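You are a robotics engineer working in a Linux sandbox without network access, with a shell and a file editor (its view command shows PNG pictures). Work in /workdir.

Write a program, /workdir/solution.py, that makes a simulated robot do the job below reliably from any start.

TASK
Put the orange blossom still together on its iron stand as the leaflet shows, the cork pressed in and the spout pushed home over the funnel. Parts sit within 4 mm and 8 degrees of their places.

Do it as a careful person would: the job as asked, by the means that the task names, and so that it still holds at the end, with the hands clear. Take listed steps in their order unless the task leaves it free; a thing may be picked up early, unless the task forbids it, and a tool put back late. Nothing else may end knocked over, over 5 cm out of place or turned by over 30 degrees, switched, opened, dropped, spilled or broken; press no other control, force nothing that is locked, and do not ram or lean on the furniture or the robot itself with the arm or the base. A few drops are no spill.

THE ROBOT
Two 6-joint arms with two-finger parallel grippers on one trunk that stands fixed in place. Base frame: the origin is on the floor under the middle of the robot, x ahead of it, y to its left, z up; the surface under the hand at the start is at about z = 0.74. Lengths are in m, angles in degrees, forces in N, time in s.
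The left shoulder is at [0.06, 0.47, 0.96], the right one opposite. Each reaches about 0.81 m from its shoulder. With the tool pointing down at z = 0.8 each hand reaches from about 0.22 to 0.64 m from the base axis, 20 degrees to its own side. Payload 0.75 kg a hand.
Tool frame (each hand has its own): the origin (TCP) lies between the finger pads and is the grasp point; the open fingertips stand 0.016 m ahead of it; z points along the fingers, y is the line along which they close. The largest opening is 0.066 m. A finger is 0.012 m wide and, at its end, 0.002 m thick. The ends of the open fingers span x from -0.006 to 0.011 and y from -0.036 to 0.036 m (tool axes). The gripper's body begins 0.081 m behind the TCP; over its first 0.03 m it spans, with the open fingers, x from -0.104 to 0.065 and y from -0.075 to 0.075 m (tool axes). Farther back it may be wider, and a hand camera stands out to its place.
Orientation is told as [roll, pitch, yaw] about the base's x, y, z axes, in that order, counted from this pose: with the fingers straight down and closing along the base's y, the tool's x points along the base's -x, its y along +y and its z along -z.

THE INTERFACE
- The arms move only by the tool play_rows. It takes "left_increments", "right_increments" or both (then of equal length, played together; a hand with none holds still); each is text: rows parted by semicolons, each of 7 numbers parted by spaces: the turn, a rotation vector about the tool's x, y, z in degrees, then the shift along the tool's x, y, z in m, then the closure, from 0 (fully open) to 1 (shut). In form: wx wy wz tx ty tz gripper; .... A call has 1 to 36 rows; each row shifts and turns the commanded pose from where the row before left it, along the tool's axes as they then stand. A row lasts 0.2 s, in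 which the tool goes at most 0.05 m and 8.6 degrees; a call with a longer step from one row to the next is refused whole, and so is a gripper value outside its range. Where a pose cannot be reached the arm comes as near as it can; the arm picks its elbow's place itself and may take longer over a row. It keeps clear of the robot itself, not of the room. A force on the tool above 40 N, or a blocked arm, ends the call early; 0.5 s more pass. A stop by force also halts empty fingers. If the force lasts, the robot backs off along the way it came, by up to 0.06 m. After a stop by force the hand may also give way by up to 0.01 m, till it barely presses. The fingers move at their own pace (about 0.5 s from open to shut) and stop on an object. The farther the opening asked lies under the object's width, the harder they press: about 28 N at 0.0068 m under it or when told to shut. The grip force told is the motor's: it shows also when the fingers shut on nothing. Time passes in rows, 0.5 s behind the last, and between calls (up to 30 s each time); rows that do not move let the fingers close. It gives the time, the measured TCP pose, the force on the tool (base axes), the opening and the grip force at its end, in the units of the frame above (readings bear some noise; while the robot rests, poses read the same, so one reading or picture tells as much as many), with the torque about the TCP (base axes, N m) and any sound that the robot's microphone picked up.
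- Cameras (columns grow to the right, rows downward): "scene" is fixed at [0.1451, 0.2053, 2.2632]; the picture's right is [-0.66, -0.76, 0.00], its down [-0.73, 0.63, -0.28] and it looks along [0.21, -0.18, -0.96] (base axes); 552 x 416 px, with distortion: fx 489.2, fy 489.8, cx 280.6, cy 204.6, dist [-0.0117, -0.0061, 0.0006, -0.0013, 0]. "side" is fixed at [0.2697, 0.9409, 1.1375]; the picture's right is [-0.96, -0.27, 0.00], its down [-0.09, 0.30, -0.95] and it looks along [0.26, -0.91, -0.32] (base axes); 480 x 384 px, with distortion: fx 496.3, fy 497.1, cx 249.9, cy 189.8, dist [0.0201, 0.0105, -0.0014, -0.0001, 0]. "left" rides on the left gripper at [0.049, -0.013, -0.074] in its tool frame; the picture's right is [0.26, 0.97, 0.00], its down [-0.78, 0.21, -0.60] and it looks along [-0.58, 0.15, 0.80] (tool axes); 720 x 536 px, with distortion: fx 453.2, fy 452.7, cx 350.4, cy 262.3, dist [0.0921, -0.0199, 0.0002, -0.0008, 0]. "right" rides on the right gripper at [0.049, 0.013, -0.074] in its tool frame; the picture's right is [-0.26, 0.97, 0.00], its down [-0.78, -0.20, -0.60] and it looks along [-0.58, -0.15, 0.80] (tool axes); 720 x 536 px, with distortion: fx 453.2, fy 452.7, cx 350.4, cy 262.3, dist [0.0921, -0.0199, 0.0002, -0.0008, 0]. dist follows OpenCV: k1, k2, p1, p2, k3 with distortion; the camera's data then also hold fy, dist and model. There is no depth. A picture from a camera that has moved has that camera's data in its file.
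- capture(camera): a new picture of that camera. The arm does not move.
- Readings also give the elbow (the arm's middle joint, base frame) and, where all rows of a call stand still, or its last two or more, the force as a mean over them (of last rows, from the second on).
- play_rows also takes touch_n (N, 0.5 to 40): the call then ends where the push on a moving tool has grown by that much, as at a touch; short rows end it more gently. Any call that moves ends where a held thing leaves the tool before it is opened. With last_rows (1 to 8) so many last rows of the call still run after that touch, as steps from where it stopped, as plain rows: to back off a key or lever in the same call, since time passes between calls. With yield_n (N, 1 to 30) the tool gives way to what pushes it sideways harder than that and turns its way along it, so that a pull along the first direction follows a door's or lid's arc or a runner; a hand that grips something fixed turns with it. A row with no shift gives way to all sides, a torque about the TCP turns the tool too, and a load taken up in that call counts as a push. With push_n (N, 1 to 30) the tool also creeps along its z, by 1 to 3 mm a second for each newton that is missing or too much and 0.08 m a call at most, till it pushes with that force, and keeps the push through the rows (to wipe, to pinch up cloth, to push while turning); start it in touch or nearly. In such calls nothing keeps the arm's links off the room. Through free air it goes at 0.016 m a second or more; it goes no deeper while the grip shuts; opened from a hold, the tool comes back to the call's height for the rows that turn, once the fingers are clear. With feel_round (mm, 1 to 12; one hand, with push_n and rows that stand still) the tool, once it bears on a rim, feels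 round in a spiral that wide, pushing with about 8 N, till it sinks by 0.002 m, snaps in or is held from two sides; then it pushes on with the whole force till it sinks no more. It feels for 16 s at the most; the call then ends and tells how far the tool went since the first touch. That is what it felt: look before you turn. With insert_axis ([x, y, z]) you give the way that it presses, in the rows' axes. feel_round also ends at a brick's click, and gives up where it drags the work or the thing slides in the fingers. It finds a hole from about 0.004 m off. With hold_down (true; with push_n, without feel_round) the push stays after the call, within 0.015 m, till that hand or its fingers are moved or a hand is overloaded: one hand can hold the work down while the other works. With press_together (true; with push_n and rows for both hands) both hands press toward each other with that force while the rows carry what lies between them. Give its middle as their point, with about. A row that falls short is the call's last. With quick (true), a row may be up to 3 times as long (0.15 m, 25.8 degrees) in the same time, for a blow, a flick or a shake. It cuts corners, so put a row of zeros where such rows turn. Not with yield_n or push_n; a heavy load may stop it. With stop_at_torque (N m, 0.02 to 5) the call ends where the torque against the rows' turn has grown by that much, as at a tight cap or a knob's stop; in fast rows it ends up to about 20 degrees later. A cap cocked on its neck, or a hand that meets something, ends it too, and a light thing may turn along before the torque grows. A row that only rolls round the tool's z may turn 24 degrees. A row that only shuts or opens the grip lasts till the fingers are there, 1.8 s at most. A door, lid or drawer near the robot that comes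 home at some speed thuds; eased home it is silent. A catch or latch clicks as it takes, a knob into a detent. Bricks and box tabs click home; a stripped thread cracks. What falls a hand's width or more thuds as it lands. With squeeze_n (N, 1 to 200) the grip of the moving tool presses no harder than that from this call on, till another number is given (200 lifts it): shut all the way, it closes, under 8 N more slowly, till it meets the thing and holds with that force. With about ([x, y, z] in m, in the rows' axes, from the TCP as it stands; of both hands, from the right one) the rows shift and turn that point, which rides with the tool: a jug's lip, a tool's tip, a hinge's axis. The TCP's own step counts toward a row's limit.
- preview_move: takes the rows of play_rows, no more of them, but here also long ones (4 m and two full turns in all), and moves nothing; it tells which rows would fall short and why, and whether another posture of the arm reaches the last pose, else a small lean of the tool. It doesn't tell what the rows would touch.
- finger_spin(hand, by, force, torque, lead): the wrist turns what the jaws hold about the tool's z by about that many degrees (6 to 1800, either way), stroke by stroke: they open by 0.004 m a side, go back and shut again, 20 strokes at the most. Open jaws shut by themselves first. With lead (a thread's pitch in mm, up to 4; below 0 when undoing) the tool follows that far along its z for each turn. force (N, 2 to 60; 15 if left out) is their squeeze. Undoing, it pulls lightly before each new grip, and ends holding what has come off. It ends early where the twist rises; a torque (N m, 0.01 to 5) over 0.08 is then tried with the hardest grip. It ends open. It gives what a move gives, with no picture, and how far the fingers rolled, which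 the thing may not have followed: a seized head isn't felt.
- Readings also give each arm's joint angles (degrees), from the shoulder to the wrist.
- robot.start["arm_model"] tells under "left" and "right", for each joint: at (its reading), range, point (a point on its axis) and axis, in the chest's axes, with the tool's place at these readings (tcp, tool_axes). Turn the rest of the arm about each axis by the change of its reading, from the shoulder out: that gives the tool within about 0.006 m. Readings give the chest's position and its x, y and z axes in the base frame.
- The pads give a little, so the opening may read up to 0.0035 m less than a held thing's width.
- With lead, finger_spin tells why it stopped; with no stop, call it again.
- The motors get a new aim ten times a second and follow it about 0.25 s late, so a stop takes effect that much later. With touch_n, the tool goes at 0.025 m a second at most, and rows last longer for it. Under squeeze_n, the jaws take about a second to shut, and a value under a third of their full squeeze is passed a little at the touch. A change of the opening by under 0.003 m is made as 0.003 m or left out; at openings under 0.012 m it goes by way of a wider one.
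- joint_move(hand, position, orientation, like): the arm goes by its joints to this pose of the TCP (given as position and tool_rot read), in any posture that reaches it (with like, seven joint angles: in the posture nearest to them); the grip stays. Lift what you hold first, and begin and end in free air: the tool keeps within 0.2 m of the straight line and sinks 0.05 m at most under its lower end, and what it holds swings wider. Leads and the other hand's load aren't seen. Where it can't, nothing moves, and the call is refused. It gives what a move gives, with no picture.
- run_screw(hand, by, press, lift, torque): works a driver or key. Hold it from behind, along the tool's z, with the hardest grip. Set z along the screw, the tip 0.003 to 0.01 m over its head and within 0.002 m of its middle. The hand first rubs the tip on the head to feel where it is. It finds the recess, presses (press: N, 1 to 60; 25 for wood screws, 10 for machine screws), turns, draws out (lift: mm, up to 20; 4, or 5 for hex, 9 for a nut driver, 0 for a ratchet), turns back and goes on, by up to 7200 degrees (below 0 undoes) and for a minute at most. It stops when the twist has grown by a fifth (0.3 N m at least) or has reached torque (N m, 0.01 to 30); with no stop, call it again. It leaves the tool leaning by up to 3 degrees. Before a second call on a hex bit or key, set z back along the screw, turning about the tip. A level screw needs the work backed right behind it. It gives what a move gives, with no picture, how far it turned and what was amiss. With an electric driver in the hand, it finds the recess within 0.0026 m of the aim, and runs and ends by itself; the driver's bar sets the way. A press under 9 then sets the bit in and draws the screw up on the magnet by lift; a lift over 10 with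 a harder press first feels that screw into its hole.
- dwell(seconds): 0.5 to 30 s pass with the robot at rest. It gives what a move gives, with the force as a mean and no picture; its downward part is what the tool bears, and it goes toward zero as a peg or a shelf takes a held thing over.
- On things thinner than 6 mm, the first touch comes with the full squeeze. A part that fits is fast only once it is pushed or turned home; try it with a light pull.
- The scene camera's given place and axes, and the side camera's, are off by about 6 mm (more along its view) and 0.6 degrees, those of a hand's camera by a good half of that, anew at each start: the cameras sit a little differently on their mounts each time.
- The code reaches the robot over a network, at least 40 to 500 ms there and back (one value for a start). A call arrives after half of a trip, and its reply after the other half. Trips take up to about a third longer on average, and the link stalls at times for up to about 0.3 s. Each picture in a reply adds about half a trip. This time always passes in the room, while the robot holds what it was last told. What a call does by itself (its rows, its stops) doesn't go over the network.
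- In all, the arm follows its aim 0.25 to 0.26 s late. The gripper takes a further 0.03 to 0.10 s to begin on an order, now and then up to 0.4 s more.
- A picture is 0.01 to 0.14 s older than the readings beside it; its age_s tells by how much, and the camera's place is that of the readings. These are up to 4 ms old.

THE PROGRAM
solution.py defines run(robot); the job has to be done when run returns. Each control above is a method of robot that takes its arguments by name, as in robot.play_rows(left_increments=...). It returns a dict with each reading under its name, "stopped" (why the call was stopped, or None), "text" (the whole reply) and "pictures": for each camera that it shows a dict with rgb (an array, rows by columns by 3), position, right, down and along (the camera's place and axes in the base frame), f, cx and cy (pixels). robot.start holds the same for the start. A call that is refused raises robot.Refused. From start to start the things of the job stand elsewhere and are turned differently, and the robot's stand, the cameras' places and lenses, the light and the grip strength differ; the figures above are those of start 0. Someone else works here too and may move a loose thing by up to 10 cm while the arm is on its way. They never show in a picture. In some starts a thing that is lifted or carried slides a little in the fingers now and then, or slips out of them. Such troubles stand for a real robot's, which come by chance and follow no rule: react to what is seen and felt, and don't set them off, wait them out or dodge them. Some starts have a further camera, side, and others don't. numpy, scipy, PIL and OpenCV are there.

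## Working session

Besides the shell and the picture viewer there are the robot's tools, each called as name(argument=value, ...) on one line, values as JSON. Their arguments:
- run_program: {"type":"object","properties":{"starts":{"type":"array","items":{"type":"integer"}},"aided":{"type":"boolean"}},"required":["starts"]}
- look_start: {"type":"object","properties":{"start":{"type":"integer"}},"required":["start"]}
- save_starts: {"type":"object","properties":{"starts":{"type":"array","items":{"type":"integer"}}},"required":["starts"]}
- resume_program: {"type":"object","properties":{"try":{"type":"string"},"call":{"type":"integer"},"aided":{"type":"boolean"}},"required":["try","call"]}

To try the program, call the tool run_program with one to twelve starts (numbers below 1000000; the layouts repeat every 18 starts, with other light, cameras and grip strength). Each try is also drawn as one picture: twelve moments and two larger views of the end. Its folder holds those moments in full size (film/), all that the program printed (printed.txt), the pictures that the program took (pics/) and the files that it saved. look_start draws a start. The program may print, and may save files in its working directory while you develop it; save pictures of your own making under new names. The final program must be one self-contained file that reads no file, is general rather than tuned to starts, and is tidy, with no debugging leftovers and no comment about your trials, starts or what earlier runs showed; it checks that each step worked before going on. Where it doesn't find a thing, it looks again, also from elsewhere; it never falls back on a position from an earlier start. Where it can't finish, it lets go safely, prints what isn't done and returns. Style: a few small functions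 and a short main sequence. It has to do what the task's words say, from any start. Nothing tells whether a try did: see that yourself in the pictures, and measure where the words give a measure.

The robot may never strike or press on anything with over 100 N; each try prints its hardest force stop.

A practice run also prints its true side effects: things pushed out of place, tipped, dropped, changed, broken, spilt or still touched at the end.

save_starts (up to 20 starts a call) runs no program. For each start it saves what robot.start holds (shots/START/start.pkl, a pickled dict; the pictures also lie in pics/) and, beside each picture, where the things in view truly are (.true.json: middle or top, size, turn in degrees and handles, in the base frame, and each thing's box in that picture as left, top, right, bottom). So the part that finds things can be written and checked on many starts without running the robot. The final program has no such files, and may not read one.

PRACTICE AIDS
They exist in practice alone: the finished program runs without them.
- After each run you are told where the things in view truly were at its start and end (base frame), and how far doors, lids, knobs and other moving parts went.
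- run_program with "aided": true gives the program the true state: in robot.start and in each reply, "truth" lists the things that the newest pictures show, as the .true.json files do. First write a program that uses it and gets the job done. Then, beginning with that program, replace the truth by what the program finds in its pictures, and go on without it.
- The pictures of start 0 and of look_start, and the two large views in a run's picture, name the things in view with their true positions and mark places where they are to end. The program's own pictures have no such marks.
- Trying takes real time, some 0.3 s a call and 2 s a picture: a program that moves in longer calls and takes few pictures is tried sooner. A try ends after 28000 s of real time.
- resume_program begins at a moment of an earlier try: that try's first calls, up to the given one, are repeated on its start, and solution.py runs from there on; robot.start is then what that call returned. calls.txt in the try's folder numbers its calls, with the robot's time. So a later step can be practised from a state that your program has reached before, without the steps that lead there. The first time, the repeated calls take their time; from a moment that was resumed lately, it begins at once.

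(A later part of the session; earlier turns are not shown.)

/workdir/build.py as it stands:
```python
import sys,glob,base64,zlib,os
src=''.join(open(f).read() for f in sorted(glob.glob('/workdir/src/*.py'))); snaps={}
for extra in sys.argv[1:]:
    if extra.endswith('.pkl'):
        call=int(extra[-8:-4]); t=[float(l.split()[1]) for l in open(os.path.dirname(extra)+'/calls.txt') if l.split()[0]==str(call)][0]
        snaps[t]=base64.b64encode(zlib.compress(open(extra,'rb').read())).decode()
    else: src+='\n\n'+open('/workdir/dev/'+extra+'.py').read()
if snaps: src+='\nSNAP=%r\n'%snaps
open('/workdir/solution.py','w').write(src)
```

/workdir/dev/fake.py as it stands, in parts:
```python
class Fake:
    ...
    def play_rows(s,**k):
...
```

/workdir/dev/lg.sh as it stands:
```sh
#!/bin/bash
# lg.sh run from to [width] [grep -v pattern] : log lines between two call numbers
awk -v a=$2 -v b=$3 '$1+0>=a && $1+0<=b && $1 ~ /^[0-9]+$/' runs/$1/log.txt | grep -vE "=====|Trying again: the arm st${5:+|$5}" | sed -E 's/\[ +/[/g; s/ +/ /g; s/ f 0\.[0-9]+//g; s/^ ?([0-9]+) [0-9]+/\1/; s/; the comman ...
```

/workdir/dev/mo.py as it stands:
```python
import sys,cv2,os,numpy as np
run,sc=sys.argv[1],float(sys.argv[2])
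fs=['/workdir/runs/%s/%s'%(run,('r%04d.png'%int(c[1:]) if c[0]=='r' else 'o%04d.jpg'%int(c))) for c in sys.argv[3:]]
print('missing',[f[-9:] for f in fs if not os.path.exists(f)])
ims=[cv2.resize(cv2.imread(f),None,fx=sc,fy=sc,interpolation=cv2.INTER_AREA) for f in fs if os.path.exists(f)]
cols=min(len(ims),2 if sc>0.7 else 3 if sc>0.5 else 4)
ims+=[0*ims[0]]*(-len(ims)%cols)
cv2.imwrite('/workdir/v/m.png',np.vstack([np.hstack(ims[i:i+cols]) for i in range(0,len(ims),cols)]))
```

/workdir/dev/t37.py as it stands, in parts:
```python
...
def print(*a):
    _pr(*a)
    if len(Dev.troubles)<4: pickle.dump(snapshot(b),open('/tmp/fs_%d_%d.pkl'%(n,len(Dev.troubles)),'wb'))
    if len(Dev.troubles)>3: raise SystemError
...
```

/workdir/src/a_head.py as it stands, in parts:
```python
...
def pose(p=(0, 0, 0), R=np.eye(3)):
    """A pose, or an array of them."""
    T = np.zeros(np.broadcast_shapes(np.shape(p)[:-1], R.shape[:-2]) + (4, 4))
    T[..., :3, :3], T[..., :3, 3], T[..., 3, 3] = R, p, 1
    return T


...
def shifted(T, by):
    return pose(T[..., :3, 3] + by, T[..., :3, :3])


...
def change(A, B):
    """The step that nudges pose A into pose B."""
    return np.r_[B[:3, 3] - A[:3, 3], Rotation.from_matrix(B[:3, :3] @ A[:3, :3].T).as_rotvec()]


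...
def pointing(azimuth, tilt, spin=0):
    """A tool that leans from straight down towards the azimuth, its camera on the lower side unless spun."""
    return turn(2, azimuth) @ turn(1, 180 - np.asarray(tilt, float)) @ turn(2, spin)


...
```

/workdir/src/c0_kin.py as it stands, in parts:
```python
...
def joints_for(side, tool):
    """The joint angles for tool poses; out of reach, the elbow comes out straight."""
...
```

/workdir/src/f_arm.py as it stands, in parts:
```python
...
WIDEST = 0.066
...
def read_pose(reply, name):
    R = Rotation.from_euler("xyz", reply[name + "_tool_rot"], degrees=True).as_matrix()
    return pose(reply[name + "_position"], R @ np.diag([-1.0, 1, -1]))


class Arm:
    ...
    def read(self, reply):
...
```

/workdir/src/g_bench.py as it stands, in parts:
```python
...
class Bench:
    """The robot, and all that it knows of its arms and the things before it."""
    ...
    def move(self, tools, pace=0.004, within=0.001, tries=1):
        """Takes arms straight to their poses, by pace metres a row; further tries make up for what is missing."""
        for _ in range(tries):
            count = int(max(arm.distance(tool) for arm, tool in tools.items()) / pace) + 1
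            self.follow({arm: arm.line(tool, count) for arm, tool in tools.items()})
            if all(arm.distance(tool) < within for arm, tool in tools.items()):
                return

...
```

```bash
cd /workdir && dev/lg.sh 023_start41 0 60 130 "go " | head -30; python3 dev/mo.py 023_start41 0.5 5 7 9 12 14 16 18 20 22 24 26 28 30 32 34 36 38 40 42 44 | head -1
```

```text
0 STEP get_ready
5 look l +boiler LOST stand,pan,sieve,ring,cooler,cork,lid,bottle,funnel,spout,cork block,funnel block
7 look l boile 0.84 +pan +sieve +ring LOST stand,cooler,cork,lid,bottle,funnel,spout,cork block,funnel block
9 look l sieve 0.86 ring 0.82 +stand +cooler +funnel block LOST cork,lid,bottle,funnel,spout,cork block
12 look r coole 0.72 +lid +bottle LOST cork,funnel,spout,cork block
14 look r stand 0.83 ring 0.87 coole 0.75 funne 0.79 lid 0.90 bottl 0.71 sieve 0.87 boile 0.83 +cork block LOST cork,funnel,spout
16 look r stand 0.84 pan 0.79 ring 0.86 funne 0.76 cork 0.87 bottl 0.70 LOST cork,funnel,spout
19 look l pan 0.77 boile 0.83 ring 0.79 LOST cork,funnel,spout
21 look l ring 0.86 pan 0.78 boile 0.85 LOST cork,funnel,spout
23 look l stand 0.84 ring 0.89 LOST cork,funnel,spout
26 look r coole 0.70 LOST cork,funnel,spout
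28 look r coole 0.78 stand 0.83 lid 0.90 LOST cork,funnel,spout
30 look r stand 0.82 coole 0.64 funne 0.55 LOST cork,funnel,spout
33 look l pan 0.77 boile 0.83 LOST cork,funnel,spout
35 look l ring 0.86 stand 0.86 pan 0.81 sieve 0.89 LOST cork,funnel,spout
37 look l stand 0.82 ring 0.80 LOST cork,funnel,spout
40 look r lid 0.89 LOST cork,funnel,spout
42 look r stand 0.81 coole 0.75 ring 0.81 bottl 0.67 cork 0.69 funne 0.84 LOST cork,funnel,spout
44 look r stand 0.84 ring 0.78 LOST cork,funnel,spout
44 Trying again: the cork can't be found.
46 look r coole 0.77 LOST cork,funnel,spout
49 look l boile 0.87 pan 0.82 ring 0.87 sieve 0.87 LOST cork,funnel,spout
51 look l pan 0.81 boile 0.84 ring 0.87 sieve 0.87 stand 0.83 LOST cork,funnel,spout
53 look l stand 0.83 ring 0.89 funne 0.80 bottl 0.77 sieve 0.87 LOST cork,funnel,spout
56 look r coole 0.78 lid 0.79 +cork LOST funnel,spout
58 look r stand 0.83 ring 0.84 coole 0.74 funne 0.73 cork 0.78 sieve 0.87 bottl 0.71 cork 0.82 lid 0.89 +spout LOST funnel
60 look r stand 0.84 pan 0.79 ring 0.87 funne 0.76 spout 0.88 cork 0.86 bottl 0.69 LOST funnel
missing ['o0018.jpg', 'o0020.jpg', 'o0022.jpg', 'o0024.jpg', 'o0032.jpg', 'o0034.jpg', 'o0036.jpg', 'o0038.jpg']
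```

View /workdir/v/m.png

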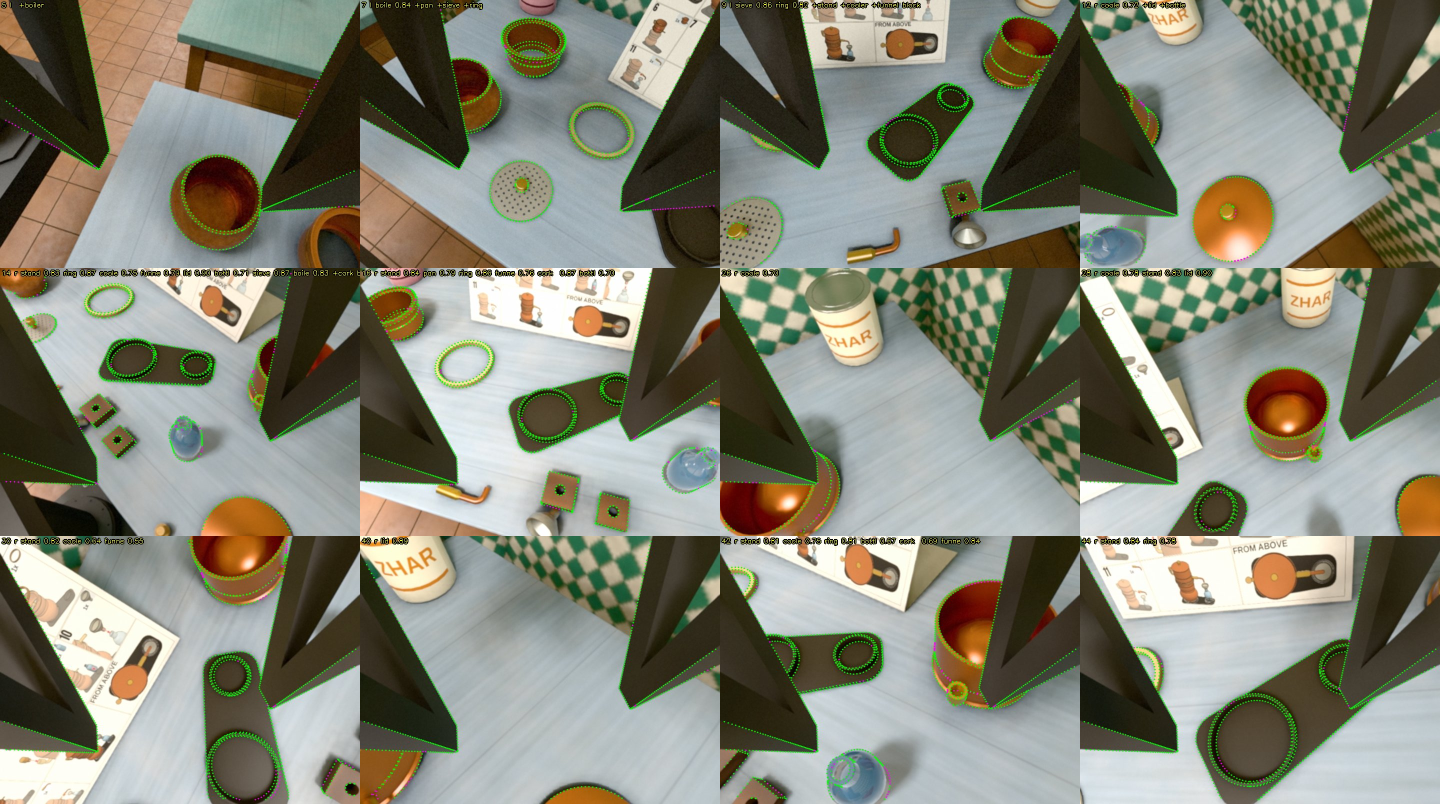

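```bash
cd /workdir && cat > dev/jm.py <<'E'
def run(robot):
    b=Bench(robot); arm=b.arms[1]; f=open('out.txt','w')
    np.set_printoptions(precision=2,suppress=True,linewidth=200)
    def show(tag,r):
        T=read_pose(r,'right'); c=change(arm.aim,T); print(tag,r['clock'],r['stopped'],'off aim',c[:3]*1000,np.degrees(c[3:]),r['right_joint angles'],r['right_finger_gap'],file=f)
    def sync():
        q=joints_for(-1,arm.aim); rot=Rotation.from_matrix(arm.aim[:3,:3]@np.diag([-1.0,1,-1])).as_euler('xyz',degrees=True)
        r=robot.joint_move(hand='right',position=arm.aim[:3,3].tolist(),orientation=rot.tolist(),like=np.insert(q,2,0).tolist()); show('sync',r); print(r['text'][:300],file=f)
        for a in b.arms: a.read(r)
    rest=lambda tag:show(tag,robot.play_rows(right_increments='0 0 0 0 0 0 %f'%(1-arm.opening/WIDEST)))
    arm.opening=0.03
    b.move({arm:pose((0.5,-0.3,1.0))@pointing(20,30)},0.02); rest('moved')
    print(robot.preview_move(right_increments='0 0 0 0 0 0.001 0.5')['text'],file=f)
    sync(); rest('after'); sync(); rest('after')
    r=robot.play_rows(right_increments='; '.join(['0 4 0 0.02 0 -0.02 0.55']*6),touch_n=0.5); arm.aim=read_pose(r,'right'); show('stop',r); rest('after'); sync(); rest('after')
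    arm.aim=shifted(arm.aim,(0,0,0.02)); sync(); rest('after')
    arm.aim=shifted(arm.aim,(0,0,-0.02)); sync(); rest('after')
    b.move({arm:pose((0.52,-0.0,1.05))@pointing(40,40)},0.02); rest('moved'); sync(); rest('after')
E
python3 build.py jm
```

```text
(no output)
```

run_program(starts=[36], aided=true)

```text
start 36: the program ran to its end; ended at 23 s after 19 calls; force stops 0; side effects: none; picture: runs/024_start36/film.png
truly, at the start (base frame, m): iron stand middle [0.606, -0.096, 0.748], turned -112.0 degrees; copper boiler middle [0.44, 0.423, 0.79], turned -140.0 degrees; blossom pan middle [0.648, 0.439, 0.776], turned 84.0 degrees; sieve disc middle [0.421, 0.169, 0.755], turned -87.0 degrees; cork ring middle [0.598, 0.165, 0.745], turned -86.0 degrees; copper cooler middle [0.663, -0.433, 0.792], turned -52.0 degrees; copper lid middle [0.447, -0.598, 0.765], turned -80.0 degrees; blossom water bottle middle [0.437, -0.405, 0.792], turned -40.0 degrees; tin funnel middle [0.433, 0.028, 0.763], turned -2.0 degrees; spout pipe middle [0.424, -0.06, 0.748], turned -104.0 degrees; cork stopper middle [0.483, -0.261, 0.753], turned 39.0 degrees; funnel block middle [0.395, -0.165, 0.751], turned -90.0 degrees; stopper block middle [0.385, -0.25, 0.749], turned -90.0 degrees
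truly, at the end (base frame, m): iron stand middle [0.606, -0.096, 0.748], turned -112.0 degrees; copper boiler middle [0.44, 0.423, 0.79], turned -140.0 degrees; blossom pan middle [0.648, 0.439, 0.776], turned 84.0 degrees; sieve disc middle [0.421, 0.169, 0.755], turned -87.0 degrees; cork ring middle [0.598, 0.165, 0.745], turned -86.0 degrees; copper cooler middle [0.663, -0.433, 0.792], turned -52.0 degrees; copper lid middle [0.447, -0.598, 0.765], turned -80.0 degrees; blossom water bottle middle [0.437, -0.405, 0.792], turned -40.0 degrees; tin funnel middle [0.433, 0.028, 0.763], turned -2.0 degrees; spout pipe middle [0.424, -0.06, 0.748], turned -104.0 degrees; cork stopper middle [0.483, -0.261, 0.753], turned 39.0 degrees; funnel block middle [0.395, -0.165, 0.751], turned -90.0 degrees; leaflet middle [0.851, 0.035, 0.873], turned -96.0 degrees; stopper block middle [0.385, -0.25, 0.749], turned -90.0 degrees
```

```bash
cd /workdir && cat runs/024_start36/out.txt | cut -c1-330
```

```text
moved 3.5 None off aim [ 0.99 -1.14  6.54] [ 0.45 -0.74  0.21] [21.0, 4.8, 0.0, 101.5, -0.4, 44.1, 1.0] 0.03
every row is in reach
sync 4.7 None off aim [-0.61 -1.94 -1.26] [0.1  0.2  0.21] [20.9, 5.3, 0.0, 102.0, -0.4, 44.0, 1.0] 0.03
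clock: 4.7
left_position: [0.3467, 0.0724, 1.0129]
left_tool_rot: [0.8, 0.4, -0.1]
left_contact_force: [-2.3, 2.4, -2.0]
left_torque: [-0.16, -0.11, 0.01]
left_finger_gap: 0.066
left_gripper_force: 0.1
left_joint angles: [54.2, 28.1, 0.0, 58.8, -0.1, 94.0, 54.1]
left_elbow: [0.1729, 0.3129, 1.1962]

after 5.7 None off aim [-0.81 -1.44 -2.56] [0.07 0.29 0.11] [21.1, 5.5, 0.0, 102.0, -0.5, 44.0, 1.2] 0.03
sync 6.7 None off aim [-1.01 -1.44 -2.76] [0.04 0.38 0.11] [21.1, 5.5, 0.0, 102.0, -0.5, 44.0, 1.2] 0.03
clock: 6.7
left_position: [0.3468, 0.0723, 1.0131]
left_tool_rot: [0.8, 0.4, -0.1]
left_contact_force: [-0.6, 2.4, -1.0]
left_torque: [-0.07, -0.04, -0.01]
left_finger_gap: 0.066
left_gripper_force: 0.0
left_joint angles: [54.2, 28.1, 0.0, 58.7, -0.1, 94.0, 54.1]
left_elbow: [0.1729, 0.3129, 1.1962]
after 7.7 None off aim [-1.01 -1.44 -2.86] [0.04 0.38 0.11] [21.1, 5.5, 0.0, 102.0, -0.5, 44.1, 1.2] 0.03
stop 8.9 stopped in row 1 (right hand): the force on the tool changed by as much as was asked; the commanded pose now lies on the row's line, as far along as the tool got off aim [0. 0. 0.] [0. 0. 0.] [21.1, 5.5, 0.0, 102.0, -0.3, 44.2, 1.0] 0.03
after 9.9 None off aim [0.2 0.  0.1] [ 0.03 -0.09 -0.1 ] [21.1, 5.5, 0.0, 102.0, -0.3, 44.2, 1.0] 0.03
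sync 11.0 None off aim [ 0.2 -0.2 -0.6] [-0.08 -0.03 -0.05] [21.0, 5.6, 0.0, 102.1, -0.3, 44.1, 1.0] 0.03
clock: 11.0
left_position: [0.3469, 0.0726, 1.0137]
left_tool_rot: [0.8, 0.4, -0.1]
left_contact_force: [-1.0, 3.0, -1.7]
left_torque: [-0.17, -0.08, 0.0]
left_finger_gap: 0.066
left_gripper_force: 0.0
left_joint angles: [54.2, 28.1, 0.0, 58.6, -0.1, 94.1, 54.1]
left_elbow: [0.1729, 0.3129, 1.1962]

after 12.0 None off aim [ 0.1 -0.3 -1. ] [-0.08 -0.03 -0.05] [21.0, 5.7, 0.0, 102.1, -0.3, 44.1, 1.0] 0.03
sync 13.1 None off aim [ -2.4  -1.3 -15.3] [-0.67  1.57 -0.05] [21.0, 5.7, 0.0, 100.4, -0.3, 47.6, 1.0] 0.03
clock: 13.1
left_position: [0.347, 0.0725, 1.0138]
left_tool_rot: [0.8, 0.4, -0.1]
left_contact_force: [-0.5, 2.1, -1.3]
left_torque: [-0.09, -0.09, 0.0]
left_finger_gap: 0.066
left_gripper_force: 0.0
left_joint angles: [54.2, 28.2, 0.0, 58.6, -0.1, 94.1, 54.1]
left_elbow: [0.1729, 0.3129, 1.1962]
r
after 14.0 None off aim [ -1.8  -1.  -14.7] [-0.67  1.57 -0.05] [21.0, 5.7, 0.0, 100.2, -0.3, 47.6, 1.0] 0.03
sync 15.1 None off aim [-0.5 -0.4 -0.6] [-0.22  0.35 -0.05] [21.1, 5.7, 0.0, 101.9, -0.3, 44.7, 1.0] 0.03
clock: 15.1
left_position: [0.347, 0.0725, 1.014]
left_tool_rot: [0.8, 0.4, -0.1]
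left_contact_force: [-1.8, 1.3, -1.0]
left_torque: [-0.12, -0.05, 0.01]
left_finger_gap: 0.066
left_gripper_force: 0.0
left_joint angles: [54.2, 28.2, 0.0, 58.6, -0.1, 94.2, 54.1]
left_elbow: [0.1729, 0.3129, 1.1962]
r
after 16.1 None off aim [-1.2 -0.8 -2.7] [-0.25  0.44 -0.05] [21.0, 5.7, 0.0, 102.2, -0.3, 44.4, 1.0] 0.03
moved 21.2 None off aim [ -0.7   -2.9  -10.16] [-0.7   0.74 -0.17] [47.4, 39.2, 0.0, 44.1, -5.6, 58.6, 8.8] 0.03
sync 22.2 None off aim [  0.2   -1.7  -10.06] [-0.82  0.77 -0.23] [47.4, 39.8, 0.0, 43.0, -5.6, 59.1, 8.7] 0.03
clock: 22.2
left_position: [0.3471, 0.0721, 1.0138]
left_tool_rot: [0.8, 0.4, -0.1]
left_contact_force: [-0.8, 0.5, -0.3]
left_torque: [-0.08, -0.04, 0.02]
left_finger_gap: 0.066
left_gripper_force: 0.0
left_joint angles: [54.2, 28.2, 0.0, 58.5, -0.1, 94.2, 54.1]
left_elbow: [0.173, 0.312, 1.1959]
r
after 23.3 None off aim [ 0.2  -1.5  -9.96] [-0.7   0.74 -0.17] [47.4, 39.8, 0.0, 42.9, -5.6, 59.1, 8.7] 0.03
```

```bash
cd /workdir && wc -l src/*.py && cat src/a_head.py src/b_shape.py src/c0_kin.py
```

```text
   121 src/a_head.py
   153 src/b_shape.py
    75 src/c0_kin.py
    97 src/c1_parts.py
   131 src/d_things.py
   217 src/e_view.py
   129 src/f_arm.py
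   197 src/g_bench.py
   146 src/h_find.py
   206 src/i_plan.py
   144 src/j_hands.py
   241 src/k_seat.py
   175 src/l_stand.py
   121 src/m_main.py
  2153 total
"""Puts the orange blossom still together on its iron stand, in the leaflet's order."""
import copy
import itertools
from collections import namedtuple

import cv2
import numpy as np
from scipy.spatial import ConvexHull, cKDTree
from scipy.spatial.distance import cdist
from scipy.spatial.transform import Rotation

TABLE = 0.74
UP = np.array([0.0, 0.0, 1.0])


class Trouble(Exception):
    """A step did not go as it should."""


class Failure(Exception):
    """A step went wrong too often to try it again."""


# ---------------------------------------------------------------- poses (4 x 4 matrices; m, degrees)

def unit(v):
    v = np.asarray(v, float)
    return v / (np.linalg.norm(v, axis=-1, keepdims=True) + 1e-12)


def norm(v):
    return float(np.linalg.norm(v))


def wrap(degrees):
    return (degrees + 180) % 360 - 180


def pose(p=(0, 0, 0), R=np.eye(3)):
    """A pose, or an array of them."""
    T = np.zeros(np.broadcast_shapes(np.shape(p)[:-1], R.shape[:-2]) + (4, 4))
    T[..., :3, :3], T[..., :3, 3], T[..., 3, 3] = R, p, 1
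    return T


def turn(axis, degrees):
    """The pose that turns about the x, y or z axis (0, 1, 2)."""
    c, s = np.cos(np.radians(degrees)), np.sin(np.radians(degrees))
    i, j = (axis + 1) % 3, (axis + 2) % 3
    T = pose(np.zeros(np.shape(degrees) + (3,)))
    T[..., i, i], T[..., i, j], T[..., j, i], T[..., j, j] = c, -s, s, c
    return T


def inv(T):
    return np.linalg.inv(T)


def apply(T, points):
    points = np.asarray(points, float)
    return points @ np.swapaxes(T[..., :3, :3], -1, -2) + (T[..., None, :3, 3] if T.ndim > 2 else T[:3, 3])


def shifted(T, by):
    return pose(T[..., :3, 3] + by, T[..., :3, :3])


def nudged(T, step):
    """T shifted by step[:3] and turned about its own origin by the rotation vector step[3:]."""
    return pose(T[:3, 3] + step[:3], cv2.Rodrigues(np.asarray(step[3:], float))[0] @ T[:3, :3])


def change(A, B):
    """The step that nudges pose A into pose B."""
    return np.r_[B[:3, 3] - A[:3, 3], Rotation.from_matrix(B[:3, :3] @ A[:3, :3].T).as_rotvec()]


def heading(v):
    return float(np.degrees(np.arctan2(v[1], v[0])))


def level(degrees):
    return turn(2, degrees)[:3, 0]


def angle(a, b):
    return float(np.degrees(np.arccos(np.clip(unit(a) @ unit(b), -1, 1))))


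def between(A, B, shares):
    """Poses on the straight way from A to B."""
    steps = np.outer(shares, change(A, B))
    return pose(A[:3, 3] + steps[:, :3], Rotation.from_rotvec(steps[:, 3:]).as_matrix() @ A[:3, :3])


def pointing(azimuth, tilt, spin=0):
    """A tool that leans from straight down towards the azimuth, its camera on the lower side unless spun."""
    return turn(2, azimuth) @ turn(1, 180 - np.asarray(tilt, float)) @ turn(2, spin)


def grid(*values):
    """All combinations of the values, as one array for each."""
    return [g.ravel() for g in np.meshgrid(*values, indexing="ij")]


def distinct(*columns):
    """The numbers of the rows that don't repeat an earlier one."""
    return np.sort(np.unique(np.c_[*columns], axis=0, return_index=True)[1])


def mm(x, y, z):
    return pose(np.stack(np.broadcast_arrays(x, y, z), -1) / 1000)


def frame(z, x=(1, 0, 0), p=(0, 0, 0)):
    """A pose with the given z axis, its x axis as near to x as can be."""
    z = unit(z)
    y = np.cross(z, x)
    y = unit(y if norm(y) > 1e-6 else np.cross(z, (0, 1, 0)))
    return pose(p, np.c_[np.cross(y, z), y, z])


# ---------------------------------------------------------------- shapes

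BACKGROUND, COPPER, BRASS, CORK, WOOD, IRON, TIN, GLASS, HAND, UNKNOWN = range(10)
# How each material differs from the table in redness, warmth and darkness: just across its outline, and all over.
LOOKS = np.array([[0, 0, 0], [.28, .46, 0], [.14, .44, 0], [.15, .31, 0], [.21, .28, .15],
                  [.04, .08, .6], [.05, .1, 0], [-.03, -.05, .03], [.03, .06, .65], [0, 0, 0]])
FILLS = np.array([[0, 0, .03], [.34, .66, .45], [.2, .57, .3], [.16, .35, .1], [.23, .34, .4],
                  [.12, .29, .8], [.06, .12, .08], [-.08, -.09, .2]])
Lathe = namedtuple("Lathe", "profile stuff at")
Prism = namedtuple("Prism", "bottom top stuff")


def lathe(profile, stuff, at=(0, 0, 0), axis=(0, 0, 1)):
    """A turned piece; its profile (radius, height in mm) runs outward, up and back in."""
    return Lathe(np.array(profile, float) / 1000, stuff, frame(axis, p=np.array(at) / 1000))


def band(radius, height, thick):
    ring = [(radius - 1, height - thick / 2), (radius + .3, height - thick / 2), (radius + .3, height + thick / 2),
            (radius - 1, height + thick / 2)]
    return lathe(ring, BRASS)


def pipe(points, radius, stuff):
    """A bent tube through the points (mm)."""
    points = np.array(points, float)
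    return [lathe([(radius, -.3), (radius, norm(b - a) + .3)], stuff, a, b - a) for a, b in zip(points, points[1:])]


def prism(outline, low, high, stuff):
    """A convex slab over an anticlockwise outline (mm)."""
    bottom, top = (np.c_[outline, np.full(len(outline), z)] / 1000 for z in (low, high))
    return Prism(bottom, top, stuff)


def rounded(corners, radius):
    """The outline that runs round anticlockwise corners at a distance."""
    corners = np.array(corners, float)
    outward = [heading(b - a) - 90 for a, b in zip(np.roll(corners, 1, 0), corners)]
    return np.array([c + radius * level(t)[:2] for c, a, b in zip(corners, outward, np.roll(outward, -1))
                     for t in np.linspace(a, a + (b - a) % 360, 5)])


def thinned(points, apart):
    return points[np.unique(np.round(points / apart), axis=0, return_index=True)[1]]


def skin(piece):
    """Points all over a turned piece."""
    line = np.vstack([np.linspace(a, b, 2 + int(norm(b - a) / 0.005)) for a, b in zip(piece.profile, piece.profile[1:])])
    phi, i = grid(np.linspace(0, 2 * np.pi, 120), range(len(line)))
    return apply(piece.at, np.c_[line[i, 0] * np.cos(phi), line[i, 0] * np.sin(phi), line[i, 1]])


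class Shape:
    """Turned pieces and convex slabs, which can be hit by rays and tell where their edges show."""

    def __init__(self, *pieces):
        self.lathes = [p for p in pieces if isinstance(p, Lathe)]
        self.prisms = [p for p in pieces if isinstance(p, Prism)]
        self.planes = []
        seams = [s for p in self.lathes for s in self._circles(p)] + [s for p in self.prisms for s in self._ridges(p)]
        self.seams = np.vstack(seams)
        self.skin = thinned(np.vstack([self.seams[:, :3], *map(skin, self.lathes)]), 0.003)
        self.middle = (self.seams[:, :3].min(0) + self.seams[:, :3].max(0)) / 2
        self.radius = np.linalg.norm(self.seams[:, :3] - self.middle, axis=1).max() + 0.001

    @staticmethod
    def _seam(points, tangents, before, after, convex):
        """Rows of: point, tangent, the normals on both sides, convex or not, number along the seam."""
        n = len(points)
        return np.c_[points, *(np.broadcast_to(v, (n, 3)) for v in (tangents, before, after)),
                     np.full(n, convex), np.arange(n)]

    def _circles(self, piece):
        steps = unit(np.diff(piece.profile, axis=0))
        for i, (r, z) in enumerate(piece.profile):
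            a, b = steps[max(i - 1, 0)], steps[min(i, len(steps) - 1)]
            if r > 1e-4:
                phi = np.linspace(0, 2 * np.pi, int(2000 * np.pi * r), endpoint=False)
                out = np.c_[np.cos(phi), np.sin(phi), 0 * phi] @ piece.at[:3, :3].T
                axis = piece.at[:3, 2]
                yield self._seam(piece.at[:3, 3] + r * out + z * axis, np.cross(axis, out), a[1] * out - a[0] * axis,
                                 b[1] * out - b[0] * axis, a[0] * b[1] >= a[1] * b[0])

    def _ridges(self, piece):
        bottom, top = piece.bottom, piece.top
        following = np.roll(np.arange(len(top)), -1)
        sides = unit(np.cross(bottom[following] - bottom, top - bottom))
        up = unit(np.cross(top[1] - top[0], top[2] - top[1]))
        normals = np.vstack([sides, up, -up])
        self.planes.append((normals, (normals * np.vstack([bottom, top[0], bottom[0]])).sum(1)))
        for i, j in enumerate(following):
            for a, b, m, n in ((bottom[i], bottom[j], sides[i], -up), (top[i], top[j], sides[i], up),
                               (bottom[j], top[j], sides[i], sides[j])):
                count = max(1, int(1000 * norm(b - a)))
                yield self._seam(a + np.outer((np.arange(count) + .5) / count, b - a), unit(b - a), m, n, True)

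    def edges(self, eye, stride):
        """Outlines and creases as seen from eye, stride mm apart: points, tangents and outward directions."""
        s = self.seams[(self.seams[:, 13] + stride // 2) % stride == 0]
        front = [((eye - s[:, :3]) * s[:, k:k + 3]).sum(1) > 0 for k in (6, 9)]
        crease = (s[:, 6:9] * s[:, 9:12]).sum(1) < 0.6
        s = s[(front[0] != front[1]) & (s[:, 12] > 0) | front[0] & front[1] & crease]
        found = [np.c_[s[:, :6], unit(s[:, 6:9] + s[:, 9:12])]]
        for piece in self.lathes:
            x, y, z = apply(inv(piece.at), eye)
            for a, b in zip(piece.profile, piece.profile[1:]):
                dr, dz = unit(b - a)
                cosine = (dz * a[0] + dr * (z - a[1])) / (dz * np.hypot(x, y) + 1e-12)
                count = round(1000 * norm(b - a) / stride)
                if dz > 0.02 and abs(cosine) < 1 and count:
                    line = a + np.outer((np.arange(count) + .5) / count, b - a)
                    for phi in np.arctan2(y, x) + np.arccos(cosine) * np.array([1, -1]):
                        plane = np.array([piece.at[:3, :2] @ [np.cos(phi), np.sin(phi)], piece.at[:3, 2]])
                        ways = np.r_[[dr, dz] @ plane, [dz, -dr] @ plane]
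                        found.append(np.c_[piece.at[:3, 3] + line @ plane, np.tile(ways, (count, 1))])
        return np.vstack(found)

    def cast(self, eye, rays):
        """How far each unit ray from eye runs till it hits, and the material there."""
        far, stuff = np.full(len(rays), np.inf), np.zeros(len(rays), int)
        offset = self.middle - eye
        near = np.flatnonzero(offset @ offset - np.maximum(rays @ offset, 0) ** 2 < self.radius ** 2)
        if len(near):
            hits = [(self._hit_lathe(p, eye, rays[near]), p.stuff) for p in self.lathes]
            hits += [(self._hit_prism(*planes, eye, rays[near]), p.stuff) for p, planes in zip(self.prisms, self.planes)]
            depths = np.array([h[0] for h in hits])
            far[near] = depths.min(0)
            stuff[near] = np.array([h[1] for h in hits])[depths.argmin(0)]
        return far, stuff

    @staticmethod
    def _hit_lathe(piece, eye, rays):
        o, d = apply(inv(piece.at), eye), (rays @ piece.at[:3, :3]).T[:, :, None]
        (r0, z0), (r1, z1) = piece.profile[:-1].T, piece.profile[1:].T
        z1 = np.where(abs(z1 - z0) < 1e-6, z0 + 1e-6, z1)
        slope = (r1 - r0) / (z1 - z0)
        r, dr = r0 + slope * (o[2] - z0), slope * d[2]
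        a, b, c = d[0] ** 2 + d[1] ** 2 - dr ** 2, o[0] * d[0] + o[1] * d[1] - r * dr, o[0] ** 2 + o[1] ** 2 - r ** 2
        with np.errstate(all="ignore"):
            t = (-b + np.sqrt(b * b - a * c) * np.array([-1, 1])[:, None, None]) / a
            share = (o[2] + t * d[2] - z0) / (z1 - z0)
            return np.where((t > 0.005) & (share >= 0) & (share <= 1), t, np.inf).min((0, 2))

    @staticmethod
    def _hit_prism(normals, offsets, eye, rays):
        rate = rays @ normals.T + 1e-12
        t = (offsets - normals @ eye) / rate
        enter, leave = np.where(rate < 0, t, 0).max(1), np.where(rate > 0, t, np.inf).min(1)
        return np.where(enter < leave, enter, np.inf)



# ---------------------------------------------------------------- the arms' geometry

# Joint by joint: the axis it turns about and the link that follows it.
LINKS = ((2, (0, 0, 0)), (1, (0.06, 0, 0.3)), (1, (0, 0, 0.3)), (2, (0, 0, 0)), (1, (0, 0, 0)), (2, (0, 0, 0.1998)))
UPPER_ARM, FOREARM, WRIST_TO_TCP = (norm(LINKS[i][1]) for i in (1, 2, 5))
BEND = np.degrees(np.arctan2(0.06, 0.3))
# The joint angles that are used: within the ranges, and away from a straight elbow or wrist.
LOWEST, HIGHEST = np.array([-110, -70, 24, -165, 12, -168]), np.array([110, 67, 150, 165, 122, 168])


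def shoulder(side):
    return np.array([0.06, 0.47 * side, 0.96])


def links(side, joints):
    """The poses of the six joints and of the tool. Side is 1 for the left arm and -1 for the right."""
    joints = np.asarray(joints, float)
    T, poses = pose(shoulder(side)), []
    for i, (axis, link) in enumerate(LINKS):
        T = T @ turn(axis, joints[..., i] * (-side if axis == 2 else 1))
        poses.append(T)
        T = T @ pose(link)
    return np.stack([*poses, T], -3)


def joint_slopes(side, joints):
    """How the tool is nudged by a radian of each joint."""
    poses = links(side, joints)
    axes = np.array([T[:3, axis] * (-side if axis == 2 else 1) for T, (axis, _) in zip(poses, LINKS)])
    return np.c_[np.cross(axes, poses[6, :3, 3] - poses[:6, :3, 3]), axes].T


def joints_for(side, tool):
    """The joint angles for tool poses; out of reach, the elbow comes out straight."""
    x, y, z = np.moveaxis(tool[..., :3, 3] - WRIST_TO_TCP * tool[..., :3, 2] - shoulder(side), -1, 0)
    d = np.sqrt(x * x + y * y + z * z)
    swing = np.degrees(np.arctan2(y, x))
    inner = np.arccos(np.clip((UPPER_ARM ** 2 + d * d - FOREARM ** 2) / (2 * UPPER_ARM * d), -1, 1))
    lift = np.degrees(np.arctan2(np.hypot(x, y), z) - inner) - BEND
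    elbow = np.degrees(np.arccos(np.clip((d * d - UPPER_ARM ** 2 - FOREARM ** 2) / (2 * UPPER_ARM * FOREARM), -1, 1))) + BEND
    M = turn(1, -lift - elbow) @ turn(2, -swing) @ tool
    wrist = np.degrees([np.arctan2(M[..., 1, 2], M[..., 0, 2]), np.arccos(np.clip(M[..., 2, 2], -1, 1)),
                        np.arctan2(M[..., 2, 1], -M[..., 2, 0])])
    return np.stack([-side * swing, lift, elbow, -side * wrist[0], wrist[1], -side * wrist[2]], -1)


def strain(side, joints):
    """About the torque (N m) with which the shoulder holds up the arm's own weight."""
    levers = np.linalg.norm(links(side, joints)[..., :2, 3] - shoulder(side)[:2], axis=-1)
    return levers @ (0, 0, 8.6, 7.7, 0, 0, 4)


def finger(side):
    def end(x0, x1, y0, y1, z):
        return np.array([(x0, side * y0, z), (x1, side * y0, z), (x1, side * y1, z), (x0, side * y1, z)])[::side] / 1000
    return Prism(end(-30.3, 25, 8, 37.8, -65), end(-1.2, 8.9, 0, 1.5, 16.1), HAND)


def hand_balls(side, gap):
    """Balls that fill the hand, the fingers' first: rows of x, y, z in the tool's frame, radius and room wanted."""
    balls = [(*(f.top[i] + share * (f.bottom[i] - f.top[i]) + (0, way * gap / 2, 0)), 0.004 * share, 0.003 + 0.012 * share)
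             for way in (1, -1) for f in [finger(way)] for i in range(4) for share in (0, .06, .14, .25, .4, .55, .7, .85, 1)]
    body = [(0, y, -96, 23) for y in range(-58, 59, 29)] + [(56, -13 * side, -83, 14), (36, -13 * side, -100, 12)]
    body += [(-82, 0, -97, 28), (-45, 0, -115, 16), (0, 0, -130, 30), (0, 0, -165, 36), (0, 0, -200, 42)]
    return np.vstack([balls, np.c_[body, np.full(len(body), 20)] / 1000])


FINGER_BALLS = 72
FOREARM_BALLS = np.array([(0, 0, z, 0.036, 0.03) for z in np.arange(0, 0.27, 0.045)])


def camera_mount(side):
    return frame((-0.5774, 0.1528 * side, 0.802), (0.2563 * side, 0.9666, 0), (0.0487, -0.013 * side, -0.0737))
```

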